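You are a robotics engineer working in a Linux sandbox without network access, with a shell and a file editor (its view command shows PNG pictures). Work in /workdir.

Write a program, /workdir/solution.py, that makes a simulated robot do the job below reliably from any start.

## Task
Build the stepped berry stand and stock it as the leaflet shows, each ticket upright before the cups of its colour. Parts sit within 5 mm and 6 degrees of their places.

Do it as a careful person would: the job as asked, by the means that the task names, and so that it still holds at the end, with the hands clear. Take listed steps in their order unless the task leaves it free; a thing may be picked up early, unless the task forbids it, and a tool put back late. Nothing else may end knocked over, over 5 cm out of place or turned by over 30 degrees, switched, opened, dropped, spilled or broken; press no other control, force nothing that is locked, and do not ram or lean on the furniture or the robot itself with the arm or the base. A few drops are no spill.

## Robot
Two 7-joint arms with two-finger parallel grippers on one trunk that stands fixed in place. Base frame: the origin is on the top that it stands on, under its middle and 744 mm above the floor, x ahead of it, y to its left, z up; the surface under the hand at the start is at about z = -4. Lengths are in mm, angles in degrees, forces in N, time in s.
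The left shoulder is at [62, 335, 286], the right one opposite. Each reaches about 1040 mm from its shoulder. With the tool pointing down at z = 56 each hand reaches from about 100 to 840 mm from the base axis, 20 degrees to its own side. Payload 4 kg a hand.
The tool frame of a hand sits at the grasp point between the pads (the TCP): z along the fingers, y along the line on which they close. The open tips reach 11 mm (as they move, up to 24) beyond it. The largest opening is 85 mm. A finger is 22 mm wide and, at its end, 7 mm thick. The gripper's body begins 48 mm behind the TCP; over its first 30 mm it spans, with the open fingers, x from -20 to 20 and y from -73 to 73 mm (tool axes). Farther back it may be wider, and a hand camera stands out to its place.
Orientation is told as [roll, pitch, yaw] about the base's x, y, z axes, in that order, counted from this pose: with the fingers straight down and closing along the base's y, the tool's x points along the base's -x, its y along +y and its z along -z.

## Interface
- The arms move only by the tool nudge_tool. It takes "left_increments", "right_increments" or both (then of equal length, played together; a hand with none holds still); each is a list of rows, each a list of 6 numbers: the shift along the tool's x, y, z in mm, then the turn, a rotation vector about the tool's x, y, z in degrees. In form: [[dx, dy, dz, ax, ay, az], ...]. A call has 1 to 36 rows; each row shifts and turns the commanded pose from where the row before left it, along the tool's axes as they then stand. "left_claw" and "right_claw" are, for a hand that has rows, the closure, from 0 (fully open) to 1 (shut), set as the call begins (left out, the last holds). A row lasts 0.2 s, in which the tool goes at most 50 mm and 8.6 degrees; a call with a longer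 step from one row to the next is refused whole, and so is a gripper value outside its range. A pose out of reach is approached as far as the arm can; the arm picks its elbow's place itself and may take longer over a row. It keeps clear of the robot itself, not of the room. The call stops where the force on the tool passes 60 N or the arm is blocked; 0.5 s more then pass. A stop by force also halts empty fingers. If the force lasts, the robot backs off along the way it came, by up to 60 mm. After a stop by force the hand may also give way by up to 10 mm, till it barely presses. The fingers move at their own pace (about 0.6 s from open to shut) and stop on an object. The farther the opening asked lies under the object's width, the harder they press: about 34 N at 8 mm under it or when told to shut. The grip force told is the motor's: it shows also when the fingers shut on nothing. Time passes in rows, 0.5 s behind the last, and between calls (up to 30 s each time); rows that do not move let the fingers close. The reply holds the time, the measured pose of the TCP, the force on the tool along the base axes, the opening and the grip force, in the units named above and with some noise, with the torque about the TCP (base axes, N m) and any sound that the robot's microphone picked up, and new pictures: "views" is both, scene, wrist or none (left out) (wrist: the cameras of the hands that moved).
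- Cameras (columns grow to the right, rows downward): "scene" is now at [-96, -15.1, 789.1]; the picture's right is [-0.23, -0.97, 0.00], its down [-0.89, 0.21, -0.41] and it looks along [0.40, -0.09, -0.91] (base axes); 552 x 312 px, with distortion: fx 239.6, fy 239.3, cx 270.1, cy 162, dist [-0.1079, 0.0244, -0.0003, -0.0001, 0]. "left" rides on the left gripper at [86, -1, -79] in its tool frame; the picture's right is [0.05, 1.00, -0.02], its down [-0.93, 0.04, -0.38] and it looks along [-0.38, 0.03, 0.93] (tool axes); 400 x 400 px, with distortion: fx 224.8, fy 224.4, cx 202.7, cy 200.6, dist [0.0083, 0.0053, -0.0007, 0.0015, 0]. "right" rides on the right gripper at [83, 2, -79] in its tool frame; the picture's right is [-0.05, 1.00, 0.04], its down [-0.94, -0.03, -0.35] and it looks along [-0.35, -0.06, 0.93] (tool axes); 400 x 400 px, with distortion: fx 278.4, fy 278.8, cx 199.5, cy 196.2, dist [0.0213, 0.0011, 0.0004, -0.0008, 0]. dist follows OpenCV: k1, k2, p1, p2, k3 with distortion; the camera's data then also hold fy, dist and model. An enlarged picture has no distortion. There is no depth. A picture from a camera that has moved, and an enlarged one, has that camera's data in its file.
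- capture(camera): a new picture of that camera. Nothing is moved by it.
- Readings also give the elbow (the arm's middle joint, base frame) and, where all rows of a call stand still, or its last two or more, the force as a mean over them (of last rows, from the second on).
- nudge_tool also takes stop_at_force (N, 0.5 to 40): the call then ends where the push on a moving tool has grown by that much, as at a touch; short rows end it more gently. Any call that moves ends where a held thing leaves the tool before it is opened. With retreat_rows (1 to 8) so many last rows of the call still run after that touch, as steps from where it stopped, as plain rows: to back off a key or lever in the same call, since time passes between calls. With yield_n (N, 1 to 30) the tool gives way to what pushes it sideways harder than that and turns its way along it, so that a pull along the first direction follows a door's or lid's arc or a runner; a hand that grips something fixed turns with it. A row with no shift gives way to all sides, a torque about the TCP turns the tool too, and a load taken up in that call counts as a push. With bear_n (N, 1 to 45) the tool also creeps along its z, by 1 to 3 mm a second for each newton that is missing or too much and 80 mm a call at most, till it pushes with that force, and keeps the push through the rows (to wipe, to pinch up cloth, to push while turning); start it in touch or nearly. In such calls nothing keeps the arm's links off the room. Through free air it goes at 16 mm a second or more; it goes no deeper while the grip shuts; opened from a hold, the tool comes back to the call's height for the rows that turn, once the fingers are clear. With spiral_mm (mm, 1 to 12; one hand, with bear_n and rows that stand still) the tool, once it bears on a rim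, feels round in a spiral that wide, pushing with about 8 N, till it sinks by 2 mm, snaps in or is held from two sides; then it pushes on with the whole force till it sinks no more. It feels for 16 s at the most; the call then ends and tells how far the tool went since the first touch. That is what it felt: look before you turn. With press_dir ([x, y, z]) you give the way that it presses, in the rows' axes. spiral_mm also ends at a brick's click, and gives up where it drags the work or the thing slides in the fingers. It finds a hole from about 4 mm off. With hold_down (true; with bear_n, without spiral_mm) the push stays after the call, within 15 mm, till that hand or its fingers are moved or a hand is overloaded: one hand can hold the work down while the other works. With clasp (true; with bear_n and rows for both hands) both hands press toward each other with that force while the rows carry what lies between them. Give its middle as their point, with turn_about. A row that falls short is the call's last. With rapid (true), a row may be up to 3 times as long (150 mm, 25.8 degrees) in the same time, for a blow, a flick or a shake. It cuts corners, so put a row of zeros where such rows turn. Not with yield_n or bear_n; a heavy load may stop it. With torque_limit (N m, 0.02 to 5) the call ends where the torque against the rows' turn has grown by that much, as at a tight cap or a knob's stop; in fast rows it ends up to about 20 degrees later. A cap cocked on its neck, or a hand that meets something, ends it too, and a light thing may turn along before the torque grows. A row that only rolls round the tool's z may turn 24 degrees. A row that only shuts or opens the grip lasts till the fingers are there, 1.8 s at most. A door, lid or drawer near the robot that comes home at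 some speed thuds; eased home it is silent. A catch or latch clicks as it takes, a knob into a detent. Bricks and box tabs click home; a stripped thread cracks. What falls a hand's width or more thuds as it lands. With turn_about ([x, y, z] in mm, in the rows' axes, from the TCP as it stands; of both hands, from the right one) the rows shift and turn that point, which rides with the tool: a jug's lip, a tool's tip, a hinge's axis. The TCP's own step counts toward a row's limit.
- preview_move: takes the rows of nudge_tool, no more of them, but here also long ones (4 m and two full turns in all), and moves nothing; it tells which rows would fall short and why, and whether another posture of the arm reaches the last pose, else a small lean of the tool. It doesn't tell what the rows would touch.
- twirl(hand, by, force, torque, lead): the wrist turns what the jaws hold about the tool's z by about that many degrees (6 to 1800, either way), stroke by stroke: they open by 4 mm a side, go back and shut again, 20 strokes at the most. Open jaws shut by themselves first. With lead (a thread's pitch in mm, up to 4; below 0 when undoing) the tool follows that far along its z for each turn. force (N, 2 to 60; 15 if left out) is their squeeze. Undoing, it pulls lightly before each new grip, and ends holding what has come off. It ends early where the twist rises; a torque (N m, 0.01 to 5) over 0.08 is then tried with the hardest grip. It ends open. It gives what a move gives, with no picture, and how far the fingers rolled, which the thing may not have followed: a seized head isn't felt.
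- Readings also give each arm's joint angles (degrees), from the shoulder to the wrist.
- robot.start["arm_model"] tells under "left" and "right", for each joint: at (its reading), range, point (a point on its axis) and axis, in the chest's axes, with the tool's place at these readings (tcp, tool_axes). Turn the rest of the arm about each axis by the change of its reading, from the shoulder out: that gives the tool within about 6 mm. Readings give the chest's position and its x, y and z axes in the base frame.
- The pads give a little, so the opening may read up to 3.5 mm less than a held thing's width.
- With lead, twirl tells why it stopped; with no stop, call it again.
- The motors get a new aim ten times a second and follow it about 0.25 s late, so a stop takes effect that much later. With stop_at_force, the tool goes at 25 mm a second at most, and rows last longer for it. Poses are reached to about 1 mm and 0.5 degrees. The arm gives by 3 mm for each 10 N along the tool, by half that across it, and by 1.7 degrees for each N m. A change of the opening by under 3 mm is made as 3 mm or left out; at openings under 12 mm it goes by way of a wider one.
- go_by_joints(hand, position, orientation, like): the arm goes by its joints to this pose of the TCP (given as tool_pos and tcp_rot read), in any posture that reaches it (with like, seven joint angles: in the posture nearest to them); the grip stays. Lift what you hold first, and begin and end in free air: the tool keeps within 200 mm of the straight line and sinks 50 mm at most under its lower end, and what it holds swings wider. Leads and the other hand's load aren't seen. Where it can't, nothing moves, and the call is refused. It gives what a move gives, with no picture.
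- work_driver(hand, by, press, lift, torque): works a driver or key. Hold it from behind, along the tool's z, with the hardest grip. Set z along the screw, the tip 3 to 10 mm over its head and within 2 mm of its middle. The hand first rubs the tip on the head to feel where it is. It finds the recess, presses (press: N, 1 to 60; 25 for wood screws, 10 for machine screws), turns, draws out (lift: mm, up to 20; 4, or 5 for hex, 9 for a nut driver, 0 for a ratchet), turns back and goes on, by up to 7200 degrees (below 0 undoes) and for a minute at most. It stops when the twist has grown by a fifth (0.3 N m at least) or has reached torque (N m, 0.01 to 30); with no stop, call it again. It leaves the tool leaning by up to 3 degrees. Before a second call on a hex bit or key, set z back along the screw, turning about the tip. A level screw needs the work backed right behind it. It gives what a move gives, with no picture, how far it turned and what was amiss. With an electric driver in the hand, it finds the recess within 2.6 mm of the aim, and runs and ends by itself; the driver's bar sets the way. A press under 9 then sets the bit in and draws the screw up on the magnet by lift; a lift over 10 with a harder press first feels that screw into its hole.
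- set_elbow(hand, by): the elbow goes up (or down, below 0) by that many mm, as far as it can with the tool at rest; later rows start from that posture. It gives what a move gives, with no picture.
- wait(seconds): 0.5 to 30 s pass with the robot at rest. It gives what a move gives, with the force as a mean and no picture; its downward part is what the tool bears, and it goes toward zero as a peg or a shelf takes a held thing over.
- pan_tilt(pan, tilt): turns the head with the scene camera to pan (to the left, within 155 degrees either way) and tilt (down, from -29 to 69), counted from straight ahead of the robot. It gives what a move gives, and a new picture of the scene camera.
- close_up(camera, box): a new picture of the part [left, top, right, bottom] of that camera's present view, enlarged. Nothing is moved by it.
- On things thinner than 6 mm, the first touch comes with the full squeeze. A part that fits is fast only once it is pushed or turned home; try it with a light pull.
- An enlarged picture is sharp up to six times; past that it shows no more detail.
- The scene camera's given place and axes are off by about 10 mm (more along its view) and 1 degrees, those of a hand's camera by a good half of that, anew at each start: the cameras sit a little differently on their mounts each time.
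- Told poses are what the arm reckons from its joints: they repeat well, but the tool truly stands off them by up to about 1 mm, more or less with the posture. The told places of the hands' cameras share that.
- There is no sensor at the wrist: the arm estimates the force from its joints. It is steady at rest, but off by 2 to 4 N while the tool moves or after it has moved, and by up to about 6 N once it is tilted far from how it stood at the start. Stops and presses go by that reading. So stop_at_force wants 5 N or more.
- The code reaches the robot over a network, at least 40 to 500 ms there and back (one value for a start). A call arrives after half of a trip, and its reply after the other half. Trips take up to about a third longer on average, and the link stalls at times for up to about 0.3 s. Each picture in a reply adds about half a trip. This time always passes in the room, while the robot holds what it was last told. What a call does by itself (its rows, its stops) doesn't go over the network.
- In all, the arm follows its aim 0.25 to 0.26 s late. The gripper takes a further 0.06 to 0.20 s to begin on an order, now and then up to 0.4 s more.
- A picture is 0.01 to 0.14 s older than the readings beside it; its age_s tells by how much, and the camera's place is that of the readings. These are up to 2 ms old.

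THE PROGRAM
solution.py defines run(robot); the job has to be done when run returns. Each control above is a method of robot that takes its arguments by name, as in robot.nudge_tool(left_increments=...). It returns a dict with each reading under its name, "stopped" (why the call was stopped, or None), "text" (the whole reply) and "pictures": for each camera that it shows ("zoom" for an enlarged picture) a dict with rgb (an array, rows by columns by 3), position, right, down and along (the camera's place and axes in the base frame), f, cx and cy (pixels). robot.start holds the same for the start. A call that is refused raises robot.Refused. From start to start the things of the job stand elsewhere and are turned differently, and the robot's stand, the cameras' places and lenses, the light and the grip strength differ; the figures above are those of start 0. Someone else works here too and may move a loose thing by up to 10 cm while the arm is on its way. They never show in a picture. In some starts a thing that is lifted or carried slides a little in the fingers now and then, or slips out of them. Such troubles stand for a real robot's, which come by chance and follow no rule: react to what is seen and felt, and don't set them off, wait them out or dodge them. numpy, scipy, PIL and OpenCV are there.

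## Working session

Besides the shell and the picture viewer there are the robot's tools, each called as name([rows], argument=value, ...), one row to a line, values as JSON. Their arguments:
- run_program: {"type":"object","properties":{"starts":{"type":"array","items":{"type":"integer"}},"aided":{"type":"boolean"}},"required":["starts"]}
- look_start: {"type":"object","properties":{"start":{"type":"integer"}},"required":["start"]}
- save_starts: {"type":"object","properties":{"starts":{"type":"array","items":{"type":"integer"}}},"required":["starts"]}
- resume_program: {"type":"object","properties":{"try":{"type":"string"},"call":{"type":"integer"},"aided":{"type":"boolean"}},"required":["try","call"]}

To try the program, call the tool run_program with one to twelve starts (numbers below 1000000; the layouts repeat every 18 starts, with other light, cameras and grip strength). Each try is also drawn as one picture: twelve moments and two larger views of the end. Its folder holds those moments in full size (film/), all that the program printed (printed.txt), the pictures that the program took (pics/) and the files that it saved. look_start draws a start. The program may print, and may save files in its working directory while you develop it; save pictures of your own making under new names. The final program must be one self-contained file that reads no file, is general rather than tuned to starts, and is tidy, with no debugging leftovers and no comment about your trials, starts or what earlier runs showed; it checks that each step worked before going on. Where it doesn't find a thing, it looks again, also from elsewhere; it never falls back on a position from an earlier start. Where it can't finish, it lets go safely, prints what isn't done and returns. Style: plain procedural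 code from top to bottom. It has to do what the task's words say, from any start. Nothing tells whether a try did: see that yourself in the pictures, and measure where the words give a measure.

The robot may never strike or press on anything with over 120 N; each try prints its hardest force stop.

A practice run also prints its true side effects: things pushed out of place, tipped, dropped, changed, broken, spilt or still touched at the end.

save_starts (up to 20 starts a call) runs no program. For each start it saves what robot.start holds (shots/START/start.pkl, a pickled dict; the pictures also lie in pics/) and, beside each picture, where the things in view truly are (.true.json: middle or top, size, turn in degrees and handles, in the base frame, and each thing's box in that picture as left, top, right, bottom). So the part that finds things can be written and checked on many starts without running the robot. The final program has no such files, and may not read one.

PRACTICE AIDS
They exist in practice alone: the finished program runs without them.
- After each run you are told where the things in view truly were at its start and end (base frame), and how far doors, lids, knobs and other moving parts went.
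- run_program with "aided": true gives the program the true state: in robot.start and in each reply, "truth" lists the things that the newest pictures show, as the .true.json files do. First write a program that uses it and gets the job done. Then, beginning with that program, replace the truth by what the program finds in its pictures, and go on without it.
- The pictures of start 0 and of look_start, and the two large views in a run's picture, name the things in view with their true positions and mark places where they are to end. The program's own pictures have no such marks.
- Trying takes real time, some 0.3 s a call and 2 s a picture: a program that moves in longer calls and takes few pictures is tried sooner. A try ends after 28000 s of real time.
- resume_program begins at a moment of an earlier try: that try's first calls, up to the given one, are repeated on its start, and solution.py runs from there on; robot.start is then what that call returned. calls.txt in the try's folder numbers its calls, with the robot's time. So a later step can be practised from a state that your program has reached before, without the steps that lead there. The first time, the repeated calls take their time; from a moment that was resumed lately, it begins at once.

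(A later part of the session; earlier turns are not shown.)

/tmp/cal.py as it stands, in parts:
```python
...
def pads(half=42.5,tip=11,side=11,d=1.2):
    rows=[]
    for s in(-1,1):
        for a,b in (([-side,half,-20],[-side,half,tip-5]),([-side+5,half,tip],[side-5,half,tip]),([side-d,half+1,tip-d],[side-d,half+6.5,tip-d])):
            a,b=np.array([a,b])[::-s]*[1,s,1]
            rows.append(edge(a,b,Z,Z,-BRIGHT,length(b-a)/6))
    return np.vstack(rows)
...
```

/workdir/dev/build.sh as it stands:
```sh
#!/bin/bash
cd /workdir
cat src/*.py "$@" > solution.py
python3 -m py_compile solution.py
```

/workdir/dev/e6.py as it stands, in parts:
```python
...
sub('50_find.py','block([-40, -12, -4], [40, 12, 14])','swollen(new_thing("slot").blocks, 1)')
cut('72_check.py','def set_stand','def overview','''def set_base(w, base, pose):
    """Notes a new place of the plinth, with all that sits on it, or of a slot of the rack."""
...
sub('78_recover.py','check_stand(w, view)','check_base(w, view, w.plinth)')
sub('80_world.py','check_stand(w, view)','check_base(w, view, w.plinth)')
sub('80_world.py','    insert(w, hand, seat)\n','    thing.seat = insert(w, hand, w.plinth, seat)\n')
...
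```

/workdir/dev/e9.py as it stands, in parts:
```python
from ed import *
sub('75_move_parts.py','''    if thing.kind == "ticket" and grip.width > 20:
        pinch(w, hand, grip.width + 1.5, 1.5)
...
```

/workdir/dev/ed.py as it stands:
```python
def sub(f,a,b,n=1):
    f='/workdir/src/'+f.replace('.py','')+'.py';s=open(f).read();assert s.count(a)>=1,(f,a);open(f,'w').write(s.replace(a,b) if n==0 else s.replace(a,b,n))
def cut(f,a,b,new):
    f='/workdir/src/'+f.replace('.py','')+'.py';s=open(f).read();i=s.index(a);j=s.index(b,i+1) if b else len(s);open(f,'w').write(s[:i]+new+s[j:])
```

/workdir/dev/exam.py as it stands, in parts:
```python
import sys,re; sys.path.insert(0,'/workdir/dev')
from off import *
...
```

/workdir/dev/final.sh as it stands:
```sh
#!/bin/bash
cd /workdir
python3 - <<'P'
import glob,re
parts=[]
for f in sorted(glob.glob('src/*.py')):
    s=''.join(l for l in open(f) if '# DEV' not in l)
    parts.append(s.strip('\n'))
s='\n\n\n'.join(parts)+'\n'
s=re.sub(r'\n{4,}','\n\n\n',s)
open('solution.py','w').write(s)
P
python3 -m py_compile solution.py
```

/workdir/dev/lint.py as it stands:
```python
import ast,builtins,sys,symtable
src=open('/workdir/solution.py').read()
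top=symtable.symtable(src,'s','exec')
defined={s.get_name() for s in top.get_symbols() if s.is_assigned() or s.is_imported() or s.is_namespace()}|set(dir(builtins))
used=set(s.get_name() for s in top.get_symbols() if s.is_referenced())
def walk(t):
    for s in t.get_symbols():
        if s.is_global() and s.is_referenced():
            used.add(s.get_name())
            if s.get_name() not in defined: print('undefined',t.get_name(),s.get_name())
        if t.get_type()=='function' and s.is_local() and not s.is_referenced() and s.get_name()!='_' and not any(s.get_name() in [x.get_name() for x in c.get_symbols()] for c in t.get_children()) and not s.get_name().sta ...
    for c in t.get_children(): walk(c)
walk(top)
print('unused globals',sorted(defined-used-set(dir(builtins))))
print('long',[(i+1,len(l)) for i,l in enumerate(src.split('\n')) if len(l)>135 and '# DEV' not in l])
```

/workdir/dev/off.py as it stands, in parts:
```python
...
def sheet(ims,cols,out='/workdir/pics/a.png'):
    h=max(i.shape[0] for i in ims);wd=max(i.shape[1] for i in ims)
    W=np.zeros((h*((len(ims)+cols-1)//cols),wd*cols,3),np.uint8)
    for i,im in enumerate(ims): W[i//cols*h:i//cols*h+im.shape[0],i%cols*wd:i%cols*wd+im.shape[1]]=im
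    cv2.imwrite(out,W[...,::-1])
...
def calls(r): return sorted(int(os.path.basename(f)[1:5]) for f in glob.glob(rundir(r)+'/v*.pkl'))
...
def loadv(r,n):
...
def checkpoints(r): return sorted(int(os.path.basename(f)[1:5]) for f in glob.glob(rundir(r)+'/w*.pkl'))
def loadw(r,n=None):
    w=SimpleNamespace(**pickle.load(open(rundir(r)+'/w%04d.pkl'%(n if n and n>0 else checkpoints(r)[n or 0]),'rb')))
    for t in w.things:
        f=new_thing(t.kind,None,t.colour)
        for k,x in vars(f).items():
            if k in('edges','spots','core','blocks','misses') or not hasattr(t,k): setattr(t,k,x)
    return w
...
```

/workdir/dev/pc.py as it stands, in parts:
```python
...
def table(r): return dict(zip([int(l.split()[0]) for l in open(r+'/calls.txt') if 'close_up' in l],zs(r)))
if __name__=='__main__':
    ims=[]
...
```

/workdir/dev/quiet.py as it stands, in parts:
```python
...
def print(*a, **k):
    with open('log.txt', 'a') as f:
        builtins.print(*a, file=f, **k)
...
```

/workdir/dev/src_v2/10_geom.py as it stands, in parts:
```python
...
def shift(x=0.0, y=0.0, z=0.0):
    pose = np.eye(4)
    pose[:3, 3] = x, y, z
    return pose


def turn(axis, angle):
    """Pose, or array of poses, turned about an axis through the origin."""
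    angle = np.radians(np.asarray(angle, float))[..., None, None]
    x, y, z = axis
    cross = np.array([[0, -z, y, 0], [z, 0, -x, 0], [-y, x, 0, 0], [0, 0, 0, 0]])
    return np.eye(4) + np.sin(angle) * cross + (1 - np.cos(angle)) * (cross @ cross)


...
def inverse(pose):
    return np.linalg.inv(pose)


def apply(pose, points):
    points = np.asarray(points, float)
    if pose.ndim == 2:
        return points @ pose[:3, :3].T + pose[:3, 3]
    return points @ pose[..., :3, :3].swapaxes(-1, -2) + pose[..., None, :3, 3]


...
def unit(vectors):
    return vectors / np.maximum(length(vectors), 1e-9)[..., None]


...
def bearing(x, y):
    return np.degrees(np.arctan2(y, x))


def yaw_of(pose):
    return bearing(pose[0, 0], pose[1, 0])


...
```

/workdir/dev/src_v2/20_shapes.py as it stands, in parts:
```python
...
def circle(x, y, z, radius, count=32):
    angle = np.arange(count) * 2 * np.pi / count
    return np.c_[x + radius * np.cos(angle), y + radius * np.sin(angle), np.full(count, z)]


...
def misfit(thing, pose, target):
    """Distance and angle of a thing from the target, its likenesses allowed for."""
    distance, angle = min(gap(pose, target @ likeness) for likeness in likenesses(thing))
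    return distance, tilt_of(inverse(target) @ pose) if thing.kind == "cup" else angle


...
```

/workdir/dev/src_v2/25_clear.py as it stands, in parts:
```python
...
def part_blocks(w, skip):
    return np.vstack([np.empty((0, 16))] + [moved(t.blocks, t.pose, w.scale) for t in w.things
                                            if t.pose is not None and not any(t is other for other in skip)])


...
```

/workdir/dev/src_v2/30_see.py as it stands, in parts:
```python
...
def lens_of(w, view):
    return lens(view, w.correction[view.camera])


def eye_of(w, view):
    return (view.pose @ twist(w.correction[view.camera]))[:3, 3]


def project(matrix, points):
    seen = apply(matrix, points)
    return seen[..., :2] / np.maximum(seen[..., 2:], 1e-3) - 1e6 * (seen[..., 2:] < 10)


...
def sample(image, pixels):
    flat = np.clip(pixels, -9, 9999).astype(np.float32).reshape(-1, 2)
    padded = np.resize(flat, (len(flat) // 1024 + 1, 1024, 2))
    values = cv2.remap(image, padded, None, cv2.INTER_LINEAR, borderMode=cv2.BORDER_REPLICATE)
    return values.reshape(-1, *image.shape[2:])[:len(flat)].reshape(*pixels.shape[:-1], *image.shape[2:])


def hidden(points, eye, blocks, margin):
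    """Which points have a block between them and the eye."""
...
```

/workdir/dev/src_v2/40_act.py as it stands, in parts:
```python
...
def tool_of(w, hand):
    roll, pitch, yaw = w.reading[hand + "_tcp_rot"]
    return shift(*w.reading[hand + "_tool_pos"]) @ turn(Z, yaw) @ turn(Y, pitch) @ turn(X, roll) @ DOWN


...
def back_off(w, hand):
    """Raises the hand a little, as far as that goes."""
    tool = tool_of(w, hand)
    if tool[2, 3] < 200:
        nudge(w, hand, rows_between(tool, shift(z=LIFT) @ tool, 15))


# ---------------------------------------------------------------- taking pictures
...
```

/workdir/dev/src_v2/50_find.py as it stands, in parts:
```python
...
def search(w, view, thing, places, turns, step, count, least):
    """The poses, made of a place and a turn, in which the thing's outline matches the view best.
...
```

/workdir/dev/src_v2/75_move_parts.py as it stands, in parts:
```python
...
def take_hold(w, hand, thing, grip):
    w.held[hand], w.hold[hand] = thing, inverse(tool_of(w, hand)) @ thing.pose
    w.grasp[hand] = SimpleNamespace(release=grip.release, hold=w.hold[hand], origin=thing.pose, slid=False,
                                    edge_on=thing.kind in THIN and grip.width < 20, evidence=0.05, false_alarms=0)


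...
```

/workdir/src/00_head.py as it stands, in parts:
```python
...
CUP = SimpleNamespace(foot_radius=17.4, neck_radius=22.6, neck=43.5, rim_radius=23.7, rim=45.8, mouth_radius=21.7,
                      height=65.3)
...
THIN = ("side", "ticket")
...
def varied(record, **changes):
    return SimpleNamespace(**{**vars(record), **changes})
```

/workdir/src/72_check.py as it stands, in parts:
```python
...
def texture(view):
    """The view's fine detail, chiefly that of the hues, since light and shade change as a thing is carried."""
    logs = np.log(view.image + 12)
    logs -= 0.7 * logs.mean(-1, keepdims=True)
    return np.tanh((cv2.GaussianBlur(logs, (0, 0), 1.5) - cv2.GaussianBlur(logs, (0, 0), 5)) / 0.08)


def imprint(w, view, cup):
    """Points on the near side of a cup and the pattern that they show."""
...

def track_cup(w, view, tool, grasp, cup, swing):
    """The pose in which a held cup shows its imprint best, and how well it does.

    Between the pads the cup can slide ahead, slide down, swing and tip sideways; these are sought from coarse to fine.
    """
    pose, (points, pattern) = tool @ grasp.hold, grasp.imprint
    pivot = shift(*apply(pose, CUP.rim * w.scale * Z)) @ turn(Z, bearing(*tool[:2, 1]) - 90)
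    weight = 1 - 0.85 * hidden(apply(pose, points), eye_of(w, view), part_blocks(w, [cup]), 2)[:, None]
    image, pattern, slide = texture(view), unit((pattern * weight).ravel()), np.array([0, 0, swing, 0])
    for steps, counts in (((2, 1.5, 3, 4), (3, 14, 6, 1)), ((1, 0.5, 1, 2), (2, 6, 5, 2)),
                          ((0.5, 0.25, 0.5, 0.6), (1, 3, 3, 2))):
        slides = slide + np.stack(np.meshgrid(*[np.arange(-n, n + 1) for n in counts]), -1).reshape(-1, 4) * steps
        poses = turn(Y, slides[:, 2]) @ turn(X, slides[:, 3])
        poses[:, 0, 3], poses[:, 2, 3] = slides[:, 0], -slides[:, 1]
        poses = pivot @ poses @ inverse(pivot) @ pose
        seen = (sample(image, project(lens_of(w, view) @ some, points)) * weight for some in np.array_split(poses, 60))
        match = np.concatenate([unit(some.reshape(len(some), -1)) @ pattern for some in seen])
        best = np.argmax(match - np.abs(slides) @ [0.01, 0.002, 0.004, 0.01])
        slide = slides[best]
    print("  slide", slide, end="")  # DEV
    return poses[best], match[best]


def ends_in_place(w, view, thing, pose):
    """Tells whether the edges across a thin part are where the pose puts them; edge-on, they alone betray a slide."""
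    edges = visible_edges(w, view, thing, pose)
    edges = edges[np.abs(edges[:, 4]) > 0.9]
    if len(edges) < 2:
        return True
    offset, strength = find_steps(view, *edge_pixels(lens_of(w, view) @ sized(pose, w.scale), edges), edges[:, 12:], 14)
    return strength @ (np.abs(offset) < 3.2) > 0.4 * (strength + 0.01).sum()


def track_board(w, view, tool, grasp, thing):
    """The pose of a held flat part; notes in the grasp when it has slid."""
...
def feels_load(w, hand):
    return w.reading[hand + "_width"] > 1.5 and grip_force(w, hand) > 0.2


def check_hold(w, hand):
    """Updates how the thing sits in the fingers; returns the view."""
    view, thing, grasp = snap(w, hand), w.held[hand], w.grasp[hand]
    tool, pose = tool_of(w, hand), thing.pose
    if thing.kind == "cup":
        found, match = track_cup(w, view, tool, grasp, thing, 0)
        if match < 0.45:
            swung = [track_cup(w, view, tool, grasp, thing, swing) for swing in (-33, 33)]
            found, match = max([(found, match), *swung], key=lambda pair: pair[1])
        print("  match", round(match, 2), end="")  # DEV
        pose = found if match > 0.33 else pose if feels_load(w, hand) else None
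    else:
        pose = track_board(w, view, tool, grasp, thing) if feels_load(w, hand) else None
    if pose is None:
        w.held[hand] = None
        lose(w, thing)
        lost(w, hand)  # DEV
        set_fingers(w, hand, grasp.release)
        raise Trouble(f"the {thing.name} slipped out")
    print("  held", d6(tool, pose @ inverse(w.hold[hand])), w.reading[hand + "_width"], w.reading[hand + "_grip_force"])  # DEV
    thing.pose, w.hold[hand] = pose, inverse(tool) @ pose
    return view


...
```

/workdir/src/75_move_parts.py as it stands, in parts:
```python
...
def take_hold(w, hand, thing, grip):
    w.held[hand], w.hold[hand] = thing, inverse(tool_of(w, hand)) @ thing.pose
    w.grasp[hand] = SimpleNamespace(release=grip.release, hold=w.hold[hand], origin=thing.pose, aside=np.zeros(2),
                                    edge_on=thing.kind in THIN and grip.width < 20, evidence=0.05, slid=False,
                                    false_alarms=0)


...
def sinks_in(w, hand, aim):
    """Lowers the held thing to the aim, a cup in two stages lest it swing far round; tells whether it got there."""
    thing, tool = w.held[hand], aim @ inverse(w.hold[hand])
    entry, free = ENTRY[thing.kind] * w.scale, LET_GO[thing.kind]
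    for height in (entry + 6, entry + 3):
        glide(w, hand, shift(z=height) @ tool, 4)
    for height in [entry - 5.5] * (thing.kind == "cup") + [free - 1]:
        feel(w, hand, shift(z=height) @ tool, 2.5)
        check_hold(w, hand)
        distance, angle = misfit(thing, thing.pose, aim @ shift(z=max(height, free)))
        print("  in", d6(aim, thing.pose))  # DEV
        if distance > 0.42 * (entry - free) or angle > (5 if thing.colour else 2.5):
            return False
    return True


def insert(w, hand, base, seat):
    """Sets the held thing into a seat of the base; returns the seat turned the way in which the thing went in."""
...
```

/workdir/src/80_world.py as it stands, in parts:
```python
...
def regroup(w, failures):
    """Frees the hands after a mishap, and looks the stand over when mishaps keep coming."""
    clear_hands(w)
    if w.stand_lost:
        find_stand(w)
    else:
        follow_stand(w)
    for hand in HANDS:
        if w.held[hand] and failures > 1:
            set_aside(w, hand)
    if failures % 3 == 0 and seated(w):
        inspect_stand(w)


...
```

View /workdir/pics/a.png

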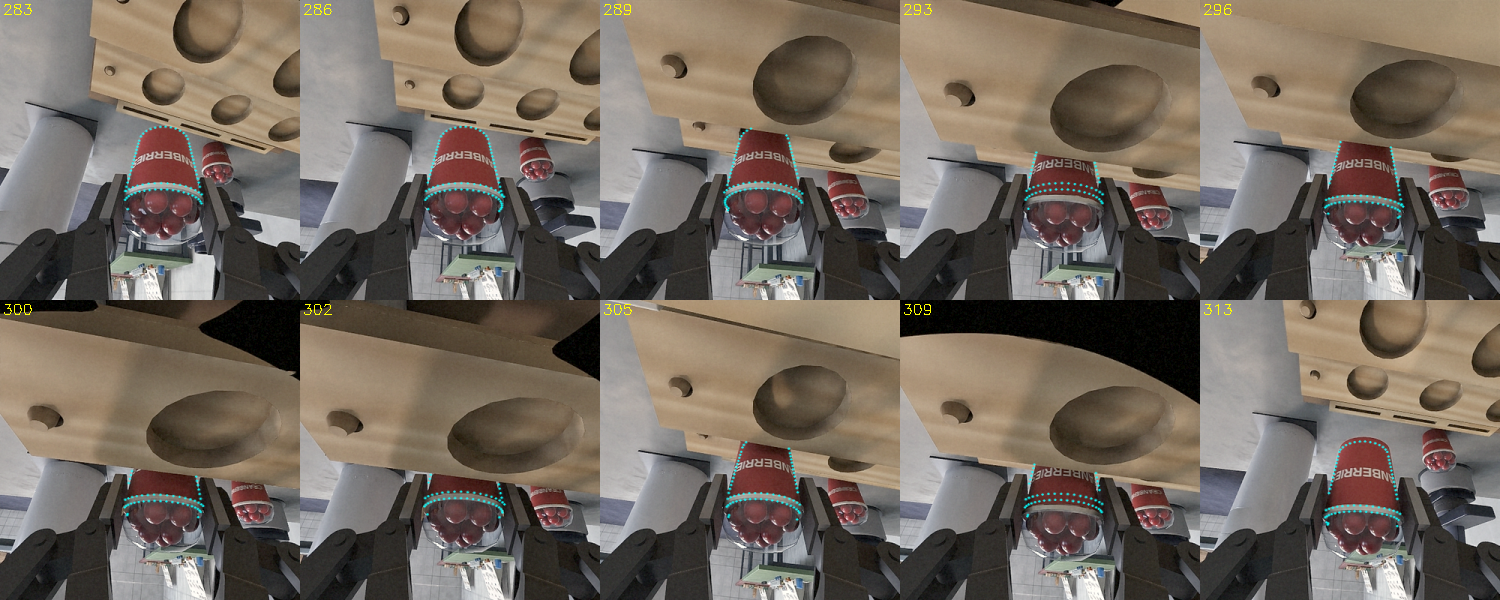

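```bash
cd /workdir && cat > /tmp/ed7.py <<'E'
import sys; sys.path.insert(0,'/workdir/dev')
from ed import *
cut('72_check','def track_cup(','def ends_in_place','''def track_cup(w, view, tool, grasp, cup):
    """The pose in which a held cup shows its imprint best, or None if it does not show it.

    Between the pads the cup can slide ahead, slide down, swing and tip sideways; these are sought from coarse to fine.
    """
    pose, (points, pattern), found = tool @ grasp.hold, grasp.imprint, []
    pivot = shift(*apply(pose, CUP.rim * w.scale * Z)) @ turn(Z, bearing(*tool[:2, 1]) - 90)
    weight = 1 - 0.85 * hidden(apply(cup.pose, points), eye_of(w, view), part_blocks(w, [cup]), 2)[:, None]
    image, pattern, matrix = texture(view), unit((pattern * weight).ravel()), lens_of(w, view)
    for slide in np.outer([0, -33, 33], [0, 0, 1, 0]):
        for steps, counts in (((2, 1.5, 3, 4), (3, 14, 6, 1)), ((1, 0.5, 1, 2), (2, 6, 5, 2)),
                              ((0.5, 0.25, 0.5, 0.6), (1, 3, 3, 2))):
            slides = slide + np.stack(np.meshgrid(*[np.arange(-n, n + 1) for n in counts]), -1).reshape(-1, 4) * steps
            poses = turn(Y, slides[:, 2]) @ turn(X, slides[:, 3])
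            poses[:, 0, 3], poses[:, 2, 3] = slides[:, 0], -slides[:, 1]
            poses = pivot @ poses @ inverse(pivot) @ pose
            seen = (sample(image, project(matrix @ some, points)) * weight for some in np.array_split(poses, 60))
            match = np.concatenate([unit(some.reshape(len(some), -1)) @ pattern for some in seen])
            best = np.argmax(match - (np.abs(slides) + np.abs(slides - grasp.slide)) @ [0.008, 0.001, 0.002, 0.005])
            slide = slides[best]
        found.append((match[best], slide, poses[best]))
        if match[best] > 0.45:
            break
    match, slide, pose = max(found, key=lambda entry: entry[0])
    print("  slide", slide, " match", round(match, 2), end="")  # DEV
    if match < 0.33:
        return None
    grasp.slide = slide
    return pose


''')
cut('72_check','''    tool, pose = tool_of(w, hand), thing.pose
    if thing.kind == "cup":''','''    if pose is None:
        w.held[hand] = None''','''    tool = tool_of(w, hand)
    pose = track_cup(w, view, tool, grasp, thing) if thing.kind == "cup" else None
    if pose is None and feels_load(w, hand):
        pose = thing.pose if thing.kind == "cup" else track_board(w, view, tool, grasp, thing)
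''')
sub('75_move_parts','''origin=thing.pose, aside=np.zeros(2),
                                    edge_on=thing.kind in THIN and grip.width < 20, evidence=0.05, slid=False,
                                    false_alarms=0)''','''origin=thing.pose, slid=False,
                                    edge_on=thing.kind in THIN and grip.width < 20, evidence=0.05, false_alarms=0,
                                    slide=np.zeros(4), aside=np.zeros(2))''')
sub('75_move_parts','''        distance, angle = misfit(thing, thing.pose, aim @ shift(z=max(height, free)))
''','''        short, angle = abs((thing.pose - aim)[2, 3] - max(height, free)), misfit(thing, thing.pose, aim)[1]
''')
sub('75_move_parts','if distance > 0.42 * (entry - free)','if short > 0.42 * (entry - free)')
E
python3 /tmp/ed7.py; dev/build.sh; cat > /tmp/tk4.py <<'E'
import sys; sys.path.insert(0,'/workdir/dev')
from off import *
from multiprocessing import Pool
L=[]; S.print=lambda *a,**k:L.append((a[1],a[3]))
def seq(a):
    r,lo,hi=a; sl=np.zeros(4); s=''
    for n in [c for c in calls(r) if lo<=c<=hi]:
        w,v=loadv(r,n); h=v.camera
        if h=='scene' or not w.held[h]: continue
        g=w.grasp[h]; g.slide=sl; track_cup(w,v,tool_of(w,h),g,w.held[h]); sl=g.slide
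        s+='%s%02d '%(str(L[-1][0].round().astype(int).tolist()).replace(' ',''),100*L[-1][1])
    return s
if __name__=='__main__':
    K=checkpoints('072'); print(K)
    with Pool(2) as p: print(*p.map(seq,[('072',280,335),('072',K[4],K[6]+20),('071',1744,1770),('071',284,360),('068_start123457',340,366),('068_start2003',700,720)]),sep='\n')
E
OMP_NUM_THREADS=1 python3 /tmp/tk4.py
```

```text
[227, 310, 331, 441, 539, 630, 666, 777, 854]multiprocessing.pool.RemoteTraceback: 
"""
Traceback (most recent call last):
  File "/tmp/tk4.py", line 10, in seq
    g=w.grasp[h]; g.slide=sl; track_cup(w,v,tool_of(w,h),g,w.held[h]); sl=g.slide
                              ~~~~~~~~~^^^^^^^^^^^^^^^^^^^^^^^^^^^^^^
  File "/workdir/solution.py", line 1751, in track_cup
    match = np.concatenate([unit(some.reshape(len(some), -1)) @ pattern for some in seen])
                            ~~~~~~~~~~~~~~~~~~~~~~~~~~~~~~~~~~^~~~~~~~~
ValueError: matmul: Input operand 1 has a mismatch in its core dimension 0, with gufunc signature (n?,k),(k,m?)->(n?,m?) (size 783363 is different from 1533)
"""

The above exception was the direct cause of the following exception:

Traceback (most recent call last):
  File "/tmp/tk4.py", line 15, in <module>
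    with Pool(2) as p: print(*p.map(seq,[('072',280,335),('072',K[4],K[6]+20),('071',1744,1770),('071',284,360),('068_start123457',340,366),('068_start2003',700,720)]),sep='\n')
                              ~~~~~^^^^^^^^^^^^^^^^^^^^^^^^^^^^^^^^^^^^^^^^^^^^^^^^^^^^^^^^^^^^^^^^^^^^^^^^^^^^^^^^^^^^^^^^^^^^^^^^^^^^^^^^^^^^^^^^^^^^^^^^^^^^^^^^^^^^
ValueError: matmul: Input operand 1 has a mismatch in its core dimension 0, with gufunc signature (n?,k),(k,m?)->(n?,m?) (size 783363 is different from 1533)
```

```bash
cd /workdir && python3 - <<'E'
s=open('/tmp/tk4.py').read()
s=s.replace("g=w.grasp[h]; g.slide=sl;","""g=w.grasp[h]
        if g.imprint[1].ndim==1:
            for m in [c for c in calls(r) if c<n][::-1]:
                w0,v0=loadv(r,m)
                if v0.camera==h and not w0.held[h]: break
            g.imprint=imprint(w0,v0,varied(w.held[h],pose=g.origin))
        g.slide=sl;""").replace("('072',K[4],K[6]+20)","('072',590,690)")
open('/tmp/tk4.py','w').write(s)
E
OMP_NUM_THREADS=1 python3 /tmp/tk4.py
```

```text
[227, 310, 331, 441, 539, 630, 666, 777, 854]
[0,0,0,0]90 [0,0,0,0]90 [0,0,0,0]87 [4,-3,6,1]75 [4,-3,6,1]80 [4,-4,4,1]62 [6,-3,3,2]60 [4,-3,3,1]79 [6,-7,6,1]64 [6,-7,6,1]76 [6,-7,6,1]73 [6,-7,6,1]73 [6,-7,6,1]72 [6,-8,6,1]73 
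[0,0,0,0]95 [0,0,0,0]93 [0,0,0,0]66 [0,0,0,0]78 [0,0,0,0]77 [0,-5,1,1]64 [0,-5,0,2]68 [0,-9,2,3]55 [0,-9,2,3]56 [0,-11,1,3]48 [0,-12,0,4]57 [0,-12,-1,5]56 [2,-11,0,5]48 [2,-13,1,4]56 [2,-13,1,4]55 [4,-15,4,4]47 [8,-18,8,4]38 [5,-20,8,4]52 [5,-20,8,5]42 [5,-23,8,6]37 [5,-22,13,7]38 [4,-13,-20,5]22 [5,-12,-20,7]21 
[0,0,0,0]94 [0,0,0,0]92 [0,0,0,0]77 [0,0,0,0]75 [0,-3,0,0]73 [-2,-8,-3,1]73 [-2,-9,-4,1]73 [-3,-11,-5,1]73 [-6,-17,-8,1]70 
[0,0,0,0]97 [0,0,0,0]95 [0,0,0,0]89 [0,0,0,0]90 [0,0,0,0]85 [2,-4,4,1]79 [2,-4,4,1]83 [2,-3,4,1]79 [3,-4,2,1]75 [3,-5,2,1]80 [6,-9,4,1]61 [6,-8,5,1]68 [6,-12,13,3]39 [6,-13,10,3]57 [6,-13,10,3]59 [6,-13,10,3]59 [6,-14,11,3]62 [6,-17,7,3]61 [4,-20,6,4]62 
[0,-1,0,0]93 [0,0,0,0]89 [0,-1,0,0]84 [0,-1,0,0]82 [0,-4,18,3]52 
[0,-1,0,0]96 [0,0,0,0]94 [0,-1,-1,0]50 [0,0,0,0]43 [0,0,0,0]50 
```

```bash
cd /workdir && python3 - <<'E'
import sys; sys.path.insert(0,'/workdir/dev')
from ed import *
sub('80_world','''        if w.held[hand] and failures > 1:
''','''        if w.held[hand] and (failures > 1 or w.grasp[hand].slide[1] < -10):
''')
sub('80_world','''"""Frees the hands after a mishap, and looks the stand over when mishaps keep coming."""''','''"""Frees the hands after a mishap, and looks the stand over when mishaps keep coming.

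    A held thing is kept for one more go, unless it is a cup that has been pushed far up between the pads.
    """''')
E
dev/final.sh; python3 dev/lint.py; dev/build.sh dev/quiet.py
```

```text
unused ring_edges tint
unused ring_edges spacing
unused part_blocks skip
unused limb_room places
unused route first
unused route last
unused panorama size
unused refine edges
unused best_match w
unused best_match views
unused best_match thing
unused best_match spread
unused fallen_poses levels
unused fallen_poses places
unused fallen_poses yaws
unused rocked middle
unused lettering_up view
unused lettering_up ticket
unused lettering_up points
unused calibrate stage
unused matrices plinth
unused matrices size
unused matrices own
unused read_leaflet shown
unused read_leaflet pixels
unused read_leaflet across
unused read_leaflet paints
unused grips leans
unused grips rim
unused grips width
unused grips flat
unused grips underside
unused free_slots thing
unused free_slots taken
unused open_steps p
unused globals ['run']
long []
```

run_program(starts=[123457,2003,3001,3004])

```text
start 123457: the program ran to its end; ended at 1873 s after 1110 calls; force stops 0; side effects: none; picture: runs/073_start123457/film.png
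truly, at the start (base frame, mm): grooved plinth middle [400.0, -39.0, 11.0], turned -88.0 degrees; stepped side middle [440.0, 339.0, 55.0], turned 72.0 degrees; stepped side middle [486.0, 324.0, 55.0], turned 72.0 degrees; cup tread middle [87.0, 125.0, 1.0], turned -78.0 degrees; cup tread middle [216.0, 244.0, 1.0], turned -80.0 degrees; cup tread middle [315.0, 301.0, 1.0], turned -83.0 degrees; cranberry cup middle [283.0, -502.0, 26.0], turned 87.0 degrees; cranberry cup middle [636.0, -374.0, 26.0], turned 28.0 degrees; cranberry cup middle [118.0, -199.0, 26.0], turned -89.0 degrees; cranberry ticket middle [493.0, -316.0, 17.0], turned -90.0 degrees; blueberry cup middle [596.0, -258.0, 26.0], turned -68.0 degrees; blueberry cup middle [197.0, -109.0, 26.0], turned 110.0 degrees; blueberry cup middle [414.0, -437.0, 26.0], turned 80.0 degrees; blueberry ticket middle [493.0, -245.0, 17.0], turned -90.0 degrees; gooseberry cup middle [340.0, -253.0, 26.0], turned 63.0 degrees; gooseberry cup middle [345.0, -407.0, 26.0], turned 144.0 degrees
truly, at the end (base frame, mm): grooved plinth middle [401.0, -39.0, 11.0], turned -89.0 degrees; stepped side middle [415.0, -158.0, 55.0], turned 1.0 degrees; stepped side middle [409.0, 81.0, 55.0], turned 1.0 degrees; cup tread middle [476.0, -36.0, 102.0], turned 91.0 degrees; cup tread middle [413.0, -38.0, 71.0], turned 91.0 degrees; cup tread middle [348.0, -40.0, 40.0], turned -89.0 degrees; cranberry cup middle [348.0, 31.0, 70.0], turned 98.0 degrees; cranberry cup middle [411.0, 35.0, 101.0], turned -13.0 degrees; cranberry cup middle [475.0, 35.0, 132.0], turned -87.0 degrees; cranberry ticket middle [294.0, 31.0, 35.0], turned 91.0 degrees; blueberry cup middle [413.0, -39.0, 101.0], turned 4.0 degrees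; blueberry cup middle [348.0, -39.0, 70.0], turned 4.0 degrees; blueberry cup middle [476.0, -35.0, 132.0], turned 174.0 degrees; blueberry ticket middle [295.0, -41.0, 35.0], turned 91.0 degrees; gooseberry cup middle [478.0, -107.0, 132.0], turned 85.0 degrees; gooseberry cup middle [350.0, -110.0, 70.0], turned -103.0 degrees

start 2003: the program ran to its end; ended at 1446 s after 994 calls; force stops 0; side effects: none; picture: runs/073_start2003/film.png
truly, at the start (base frame, mm): grooved plinth middle [353.0, -22.0, 16.0], turned -77.0 degrees; stepped side middle [435.0, 386.0, 59.0], turned 91.0 degrees; stepped side middle [482.0, 387.0, 59.0], turned 91.0 degrees; cup tread middle [71.0, 203.0, 6.0], turned -170.0 degrees; cup tread middle [271.0, 281.0, 6.0], turned -79.0 degrees; cup tread middle [340.0, 320.0, 6.0], turned -77.0 degrees; cranberry cup middle [235.0, -433.0, 31.0], turned 126.0 degrees; cranberry cup middle [353.0, -447.0, 31.0], turned -79.0 degrees; cranberry cup middle [154.0, -322.0, 31.0], turned 87.0 degrees; cranberry ticket middle [519.0, -263.0, 22.0], turned -77.0 degrees; blueberry cup middle [409.0, -261.0, 31.0], turned -163.0 degrees; blueberry cup middle [628.0, -278.0, 31.0], turned 86.0 degrees; blueberry cup middle [133.0, -131.0, 31.0], turned -124.0 degrees; blueberry ticket middle [503.0, -196.0, 22.0], turned -77.0 degrees; gooseberry cup middle [330.0, -306.0, 31.0], turned 16.0 degrees; gooseberry cup middle [240.0, -220.0, 31.0], turned -133.0 degrees
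truly, at the end (base frame, mm): grooved plinth middle [354.0, -22.0, 16.0], turned -77.0 degrees; stepped side middle [388.0, -133.0, 59.0], turned 13.0 degrees; stepped side middle [339.0, 94.0, 59.0], turned 13.0 degrees; cup tread middle [424.0, -7.0, 104.0], turned 102.0 degrees; cup tread middle [304.0, -32.0, 44.0], turned -78.0 degrees; cup tread middle [364.0, -19.0, 74.0], turned -78.0 degrees; cranberry cup middle [350.0, 48.0, 103.0], turned -123.0 degrees; cranberry cup middle [289.0, 35.0, 73.0], turned -47.0 degrees; cranberry cup middle [409.0, 62.0, 133.0], turned 39.0 degrees; cranberry ticket middle [239.0, 24.0, 39.0], turned -78.0 degrees; blueberry cup middle [364.0, -19.0, 103.0], turned 18.0 degrees; blueberry cup middle [424.0, -7.0, 133.0], turned 87.0 degrees; blueberry cup middle [304.0, -33.0, 73.0], turned 127.0 degrees; blueberry ticket middle [254.0, -45.0, 39.0], turned 102.0 degrees; gooseberry cup middle [439.0, -74.0, 133.0], turned 38.0 degrees; gooseberry cup middle [319.0, -99.0, 73.0], turned 110.0 degrees

start 3001: the program ran to its end; ended at 1693 s after 931 calls; force stops 0; side effects: none; picture: runs/073_start3001/film.png
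truly, at the start (base frame, mm): grooved plinth middle [400.0, -39.0, 11.0], turned -88.0 degrees; stepped side middle [440.0, 340.0, 55.0], turned 72.0 degrees; stepped side middle [486.0, 324.0, 55.0], turned 72.0 degrees; cup tread middle [87.0, 125.0, 1.0], turned -78.0 degrees; cup tread middle [216.0, 244.0, 1.0], turned -80.0 degrees; cup tread middle [314.0, 301.0, 1.0], turned -83.0 degrees; cranberry cup middle [283.0, -501.0, 26.0], turned 87.0 degrees; cranberry cup middle [636.0, -373.0, 26.0], turned 28.0 degrees; cranberry cup middle [119.0, -199.0, 26.0], turned -89.0 degrees; cranberry ticket middle [493.0, -316.0, 17.0], turned -90.0 degrees; blueberry cup middle [596.0, -258.0, 26.0], turned -68.0 degrees; blueberry cup middle [197.0, -109.0, 26.0], turned 110.0 degrees; blueberry cup middle [415.0, -437.0, 26.0], turned 80.0 degrees; blueberry ticket middle [493.0, -244.0, 17.0], turned -90.0 degrees; gooseberry cup middle [341.0, -253.0, 26.0], turned 63.0 degrees; gooseberry cup middle [346.0, -407.0, 26.0], turned 144.0 degrees
truly, at the end (base frame, mm): grooved plinth middle [400.0, -39.0, 11.0], turned -88.0 degrees; stepped side middle [414.0, -159.0, 55.0], turned 1.0 degrees; stepped side middle [408.0, 81.0, 55.0], turned 2.0 degrees; cup tread middle [411.0, -38.0, 71.0], turned -89.0 degrees; cup tread middle [475.0, -36.0, 102.0], turned 92.0 degrees; cup tread middle [348.0, -40.0, 40.0], turned -89.0 degrees; cranberry cup middle [345.0, 31.0, 70.0], turned 96.0 degrees; cranberry cup middle [410.0, 33.0, 101.0], turned -17.0 degrees; cranberry cup middle [472.0, 35.0, 132.0], turned -157.0 degrees; cranberry ticket middle [292.0, 30.0, 35.0], turned 92.0 degrees; blueberry cup middle [411.0, -39.0, 101.0], turned 14.0 degrees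; blueberry cup middle [348.0, -40.0, 70.0], turned 4.0 degrees; blueberry cup middle [475.0, -35.0, 132.0], turned -176.0 degrees; blueberry ticket middle [294.0, -43.0, 35.0], turned 92.0 degrees; gooseberry cup middle [477.0, -108.0, 132.0], turned 86.0 degrees; gooseberry cup middle [349.0, -111.0, 70.0], turned -103.0 degrees

start 3004: the program ran to its end; ended at 1284 s after 910 calls; force stops 0; side effects: none; picture: runs/073_start3004/film.png
truly, at the start (base frame, mm): grooved plinth middle [370.0, -90.0, 14.0], turned -98.0 degrees; stepped side middle [480.0, 193.0, 58.0], turned 73.0 degrees; stepped side middle [526.0, 179.0, 58.0], turned 73.0 degrees; cup tread middle [166.0, 105.0, 3.0], turned -83.0 degrees; cup tread middle [248.0, 241.0, 3.0], turned -95.0 degrees; cup tread middle [345.0, 262.0, 3.0], turned -94.0 degrees; cranberry cup middle [639.0, -342.0, 29.0], turned -46.0 degrees; cranberry cup middle [370.0, -373.0, 29.0], turned 46.0 degrees; cranberry cup middle [125.0, -71.0, 29.0], turned 34.0 degrees; cranberry ticket middle [471.0, -375.0, 20.0], turned -89.0 degrees; blueberry cup middle [243.0, -541.0, 29.0], turned 126.0 degrees; blueberry cup middle [605.0, -419.0, 29.0], turned 111.0 degrees; blueberry cup middle [269.0, -303.0, 29.0], turned 172.0 degrees; blueberry ticket middle [472.0, -446.0, 20.0], turned -89.0 degrees; gooseberry cup middle [181.0, -295.0, 29.0], turned -164.0 degrees; gooseberry cup middle [250.0, -426.0, 29.0], turned -126.0 degrees
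truly, at the end (base frame, mm): grooved plinth middle [370.0, -90.0, 14.0], turned -98.0 degrees; stepped side middle [365.0, -210.0, 58.0], turned -8.0 degrees; stepped side middle [397.0, 26.0, 58.0], turned -8.0 degrees; cup tread middle [444.0, -100.0, 104.0], turned -98.0 degrees; cup tread middle [381.0, -91.0, 74.0], turned -98.0 degrees; cup tread middle [318.0, -83.0, 43.0], turned -98.0 degrees; cranberry cup middle [453.0, -29.0, 134.0], turned 54.0 degrees; cranberry cup middle [328.0, -12.0, 72.0], turned 55.0 degrees; cranberry cup middle [391.0, -22.0, 103.0], turned 4.0 degrees; cranberry ticket middle [276.0, -6.0, 37.0], turned -98.0 degrees; blueberry cup middle [381.0, -92.0, 103.0], turned 103.0 degrees; blueberry cup middle [444.0, -100.0, 134.0], turned -128.0 degrees; blueberry cup middle [319.0, -83.0, 72.0], turned -6.0 degrees; blueberry ticket middle [267.0, -75.0, 38.0], turned -97.0 degrees; gooseberry cup middle [308.0, -153.0, 72.0], turned 39.0 degrees; gooseberry cup middle [371.0, -160.0, 103.0], turned -12.0 degrees
```

```bash
cd /workdir; for r in runs/073_*; do echo $r; grep -E "Trying|^The |^Not|aside|SOUND|^On " $r/log.txt | cut -c1-90 | tr '\n' '|'; echo; done; cat > /tmp/st.py <<'E'
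import re,glob,sys,numpy as np
np.set_printoptions(precision=1,suppress=True)
for f in sorted(glob.glob('/workdir/runs/%s*/log.txt'%sys.argv[1])):
    I=[];M=[];n={}
    for b in open(f).read().split('== call')[1:]:
        m=re.search(r'(cup|side|tread|ticket) (left|right) cost',b)
        if not m: continue
        ins=[np.array(x.split(),float) for x in re.findall(r'  in \[(.*)\]',b)]
        n.setdefault(m[1],[]).append(len(ins))
        if m[1]=='cup' and len(ins)==2: I.append(np.r_[ins[0][2],ins[1][:3],np.hypot(*ins[1][3:5])])
        M+=[float(x) for x in re.findall(r'match ([\d.]+)',b)]
    I=np.array(I); print(f[14:-8],{k:''.join(map(str,v)) for k,v in n.items()},I.min(0),I.max(0),sorted(M)[:3])
E
python3 /tmp/st.py 073
```

```text
runs/073_start123457
  tread 0.93Trying again: the tread is not where it was.|  aside [-1.98 -0.28]|The stand is built and stocked.|
runs/073_start2003
The stand is built and stocked.|
runs/073_start3001
  aside [-1.96 -0.39]|The stand is built and stocked.|
runs/073_start3004
The stand is built and stocked.|
073_start123457 {'side': '11', 'tread': '1011', 'cup': '232222222', 'ticket': '111'} [ 2.6 -0.6 -1.2 -1.1  0.1] [3.5 0.2 0.1 0.8 0.6] [0.57, 0.58, 0.59]
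073_start2003 {'side': '11', 'tread': '111', 'cup': '222222222', 'ticket': '111'} [ 2.3 -0.6 -0.5 -0.6  0.1] [4.3 0.7 0.9 2.5 0.9] [0.42, 0.47, 0.47]
073_start3001 {'side': '11', 'tread': '111', 'cup': '322222222', 'ticket': '111'} [ 2.6 -1.4 -0.6 -1.6  0.1] [3.8 0.8 0.9 1.1 3.1] [0.56, 0.57, 0.58]
073_start3004 {'side': '11', 'tread': '111', 'cup': '222222222', 'ticket': '111'} [ 2.7 -0.8 -0.9 -0.6  0. ] [4.2 0.9 0.7 0.4 0.5] [0.57, 0.6, 0.62]
```

```bash
cd /workdir && cat > /tmp/pk.py <<'E'
import sys; sys.path.insert(0,'/workdir/dev')
from off import *
for r in ('073_start3001','073_start123457'):
    K=checkpoints(r); w=loadw(r); print(r,'plinth',w.plinth.pose[:3,3],yaw_of(w.plinth.pose),w.scale, w.correction['right'])
    seen=set()
    for n in calls(r):
        if n>520: break
        w,v=loadv(r,n); h=v.camera
        if h=='scene' or not w.held[h] or w.held[h].kind!='cup': continue
        g=w.grasp[h]; k=tuple(g.origin[:2,3].round(1)); t=tool_of(w,h)
        if k not in seen: seen.add(k); print(' pick',n,h,g.origin[:3,3],'eye',(eye_of(w,v)-w.held[h].pose[:3,3]).round())
        elif w.held[h].pose[1,3]>0 and w.held[h].pose[2,3]<125: print('   ',n,w.held[h].pose[:3,3],g.slide,'eye',(eye_of(w,v)-w.held[h].pose[:3,3]).round(),'plinth',w.plinth.pose[:2,3],round(yaw_of(w.plinth.pose),2))
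E
python3 /tmp/pk.py; grep -B12 -A6 aside runs/073_start3001/log.txt | grep -v trace | cut -c1-110
```

```text
073_start3001 plinth [400.4  -39.04  -5.72] -88.36379475600292 0.9704096362029954 [-4.08  4.64 -8.05 -0.52 -0.21 -0.79  0.09]
 pick 274 right [ 282.58 -501.35   -5.35] eye [110.   9.  94.]
    281 [345.93  31.02 113.99] [ 0.   -0.25  0.    0.  ] eye [106.  31.  94.] plinth [400.67 -38.79] -88.41
    284 [345.25  30.86  56.39] [ 0.   -0.25  0.    0.  ] eye [106.  32.  93.] plinth [400.56 -38.38] -88.44
    288 [345.81  30.56  43.55] [2.5 1.  0.  0. ] eye [109.  32.  95.] plinth [400.6  -38.45] -88.59
    291 [344.97  31.13  57.5 ] [2.  1.  8.5 0. ] eye [115.  33.  77.] plinth [400.6  -38.45] -88.59
    295 [343.56  31.21  42.19] [2.   0.75 8.5  0.6 ] eye [114.  34.  78.] plinth [400.75 -38.34] -88.47
    297 [344.28  30.96  38.49] [1.5  0.25 8.   0.6 ] eye [114.  32.  77.] plinth [400.75 -38.34] -88.47
 pick 350 right [ 635.93 -373.46   -5.34] eye [48. 99. 93.]
    359 [409.14  33.42  87.96] [0.5 0.  0.  0. ] eye [107.  30.  92.] plinth [400.55 -38.46] -88.4
    363 [408.44  33.32  73.11] [0.5  0.25 0.   0.  ] eye [107.  30.  93.] plinth [400.53 -38.45] -88.42
    365 [409.54  33.32  68.36] [0.5 0.5 0.  0. ] eye [107.  30.  93.] plinth [400.53 -38.45] -88.42
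 pick 420 left [ 118.64 -199.94   -5.64] eye [104.  -3.  89.]
    428 [472.58  35.56 118.68] [ 0.   -0.25 -0.5   0.  ] eye [ 36. -98.  89.] plinth [400.94 -38.16] -88.3
    432 [472.85  34.84 103.65] [ 0.   -0.25 -0.5   0.  ] eye [ 37. -97.  91.] plinth [400.72 -38.44] -88.29
    434 [472.36  34.18 100.12] [ 0.  -0.5  0.   0. ] eye [ 35. -98.  90.] plinth [400.72 -38.44] -88.29
 pick 490 left [ 197.24 -108.77   -5.66] eye [ 79. -69.  88.]
073_start123457 plinth [400.97 -38.38  -5.76] -88.40440625811908 0.9722823584673134 [ 4.2  -1.68  4.04 -0.03  0.17  0.48  0.24]
 pick 297 right [ 283.06 -503.26   -5.47] eye [103.  -5.  85.]
    311 [347.66  32.11 113.03] [0. 0. 0. 0.] eye [102.  15.  85.] plinth [402.92 -37.49] -88.41
    314 [347.16  32.51  57.88] [ 0.   -0.25  0.    0.  ] eye [102.  15.  84.] plinth [401.94 -37.16] -88.3
    318 [346.76  33.01  41.48] [ 0.   -0.25  0.    0.  ] eye [101.  15.  84.] plinth [401.81 -37.43] -88.36
    320 [346.74  32.49  38.83] [ 0.  -0.5  0.   0. ] eye [102.  15.  84.] plinth [401.81 -37.43] -88.36
 pick 381 right [ 636.02 -374.33   -5.46] eye [71. 74. 82.]
    397 [410.41  35.25  87.94] [ 0.  -0.5  0.   0. ] eye [102.  14.  82.] plinth [402.42 -36.89] -88.46
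    401 [411.55  35.15  74.39] [ 0.   -0.75  0.    0.6 ] eye [102.  14.  81.] plinth [402.66 -36.98] -88.51
    404 [411.47  34.96  88.62] [ 0.5 -1.5  9.   1.4] eye [107.  15.  64.] plinth [402.66 -36.98] -88.51
    408 [409.78  34.67  72.33] [ 0.5  -2.75  9.    2.  ] eye [107.  15.  62.] plinth [403.13 -36.91] -88.31
    410 [410.24  34.73  69.57] [ 0.5 -2.5  9.5  2. ] eye [107.  15.  63.] plinth [403.13 -36.91] -88.31
 pick 454 left [ 118.67 -200.63   -5.56] eye [104.  -9.  83.]
    470 [474.01  35.46 119.06] [ 0.  -0.5  0.   0. ] eye [105.  -6.  82.] plinth [402.3  -37.77] -88.51
    474 [474.74  35.38 103.43] [ 0.  -0.5  0.   0. ] eye [104.  -6.  83.] plinth [402.18 -37.74] -88.54
    476 [474.84  35.48  99.98] [ 0.   -0.75  0.    0.  ] eye [104.  -6.  83.] plinth [402.18 -37.74] -88.54
  loose [ 0.24  0.14  0.09 -0.  ] 0.73
  slid 2.4  wedge 3.3 1.1 7.3 False
  slide [ 0.   -0.25  0.5   0.  ]  match 0.96  held [-0.16  0.   -0.24  0.    0.5   0.  ] 44.9 6.5
  slide [ 0.   -0.25  0.    0.  ]  match 0.9  held [ 0.06 -0.    0.01 -0.   -0.5  -0.  ] 44.9 6.6
  slide [ 0.   -0.25  0.    0.  ]  match 0.9  held [ 0. -0. -0.  0.  0.  0.] 44.9 6.2
  watch [ 0.17  0.04 -0.07] 0.81 719
  stand [-0.6   0.14 -0.06  0.  ] 0.81
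  slide [2.5 1.  0.  0. ]  match 0.74  held [-1.78 -0.01  2.16 -0.   -0.   -0.  ] 44.9 6.5
  stand [-0.54  0.19 -0.25 -0.14] 0.76
  slide [2.  1.  8.5 0. ]  match 0.82  held [-0.89  0.   -0.61  0.02  8.5   0.04] 44.9 6.8
  in [ 6.78 -0.88  5.42 -0.02 -8.54 -0.21]
  aside [-1.96 -0.39]
  slide [2.   0.75 8.5  0.6 ]  match 0.84  held [ 0.15 -0.05 -0.01 -0.44 -0.    0.4 ] 44.9 6.6
  stand [-0.64  0.33 -0.42 -0.02] 0.61
  slide [1.5  0.25 8.   0.6 ]  match 0.81  held [ 0.22 -0.01 -0.67 -0.05 -0.5  -0.07] 44.9 6.5
  in [-0.26  0.21  4.08 -0.08  0.56  0.33]
  slide [1.5  0.25 7.5  0.6 ]  match 0.73  held [ 0.07 -0.    0.02 -0.03 -0.5  -0.03] 44.9 6.4
  in [-0.1  -0.17 -0.13  0.26  0.96  0.07]
```

```bash
cd /workdir && grep -E "^== call|watch|  stand| cost " runs/073_start123457/log.txt | sed 's/  */ /g; s/\(\.[0-9]\)[0-9]*\([] ]\)/\1\2/g; s/ clock.*//; s/ cost.*//; s/stand/s/' | tr '\n' ' ' | sed 's/== call/\n@/g' | head -12; python3 - <<'E'
import sys; sys.path.insert(0,'/workdir/dev')
from off import *
r='073_start3001'; ims=[]
for n in (284,288,291,295):
    w,v=loadv(r,n); h=v.camera; cup=w.held[h]; g=w.grasp[h]
    k=v.image.shape[0]/400; cr=lambda im: cv2.resize(im[int(130*k):int(370*k),int(80*k):int(320*k)],(330,330),interpolation=cv2.INTER_AREA)
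    im=np.clip(v.image,0,255).astype(np.uint8).copy(); P=apply(tool_of(w,h)@g.hold,g.imprint[0]); hid=hidden(P,eye_of(w,v),part_blocks(w,[cup]),2)
    for u in project(lens_of(w,v),P[hid]): cv2.circle(im,tuple(u.astype(int)),1,(0,255,255),-1)
    ims.append(cr(im)); print(n,hid.mean(),v.image.shape)
sheet(ims,4)
E
```

```text
@ 78 side left  watch [-0.0 -0.2 -0.0] 0.9 313  s [-0.2 -0.3 -0.2 0.1] 0.99  s [ 0.7 -0.6 0.1 -0.0] 0.74  s [ 0.1 -0.6 -0.1 -0.2] 0.66 
@ 106 side left  watch [-0.1 -0.2 -0.2] 0.8 511  s [-0.3 -0.6 0.3 -0.1] 1.0  s [-0.6 -0.7 0.3 -0.1 ] 0.93  s [-0.2 -0.2 0.3 -0.0] 0.74 
@ 134 tread right  watch [-0.3 0.1 -0.0] 0.7 516  s [-0.4 0.6 -0.0 0.2] 0.8  s [-0.6 0.3 0.4 0.0] 0.85  s [-1.4 0.9 0.6 0.0] 0.91 
@ 163 tread right 
@ 172  watch [ 0.5 -0.4 -0.1] 0.7 794 tread right  watch [ 0.4 -0.4 -0.1] 0.7 638  s [-0.1 0.9 0.8 -0.0] 1.0  s [ 0.1 0.4 0.5 -0.1] 0.96  s [-0.4 0.7 0.6 -0.0] 0.81 
@ 205 tread right  watch [ 0.6 -0.5 -0.1] 0.8 874  s [ 0.6 0.8 -0.0 0.1] 0.92  s [-0.1 0.5 0.6 -0.1 ] 0.9  s [-0.0 1.1 0.7 -0.0] 0.79 
@ 232 red cup right  watch [ 0.2 -1.1 0.0] 0.8 720  s [-0.3 -0.2 0.2 0.0] 0.84  s [-0.1 -0.4 0.2 0.0] 0.75  s [-0.6 0.2 0.4 -0.0] 0.91 
@ 324 red cup right  watch [ 0.2 -1.0 -0.0] 0.8 822  s [-0.6 0.2 0.1 -0.0] 0.82  s [-0.5 0.4 0.0 -0.1] 0.74  s [-0.5 0.9 0.6 0.0] 0.63  s [-0.4 0.9 0.5 -0.1] 0.86 
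@ 414 red cup left  watch [ 0.5 -0.8 -0.0] 0.7 851  s [ 0.6 -0.5 -0.4 -0.1] 0.78  s [ 0.4 -0.5 -0.5 -0.1] 0.67  s [ 0.8 -0.2 -0.3 -0.0] 0.68 
@ 480 blue cup left  watch [ 0.5 -1.0 -0.2] 0.7 366  s [ 0.9 -1.3 0.1 -0.1 ] 0.86  s [ 0.3 -0.5 0.1 -0.0] 0.82  s [ 0.2 -0.4 0.3 -0.1] 0.79 
@ 586 blue cup left  watch [-0.3 -0.1 -0.0] 0.7 657  s [-0.0 0.1 0.1 -0.0] 0.82  s [-0.2 0.0 0.1 -0.1] 0.79  s [-0.0 -0.1 0.3 -0.0] 0.79 
284 0.03567035670356704 (400, 400, 3)
288 0.27921279212792127 (400, 400, 3)
291 0.06888068880688807 (400, 400, 3)
295 0.37023370233702335 (400, 400, 3)
```

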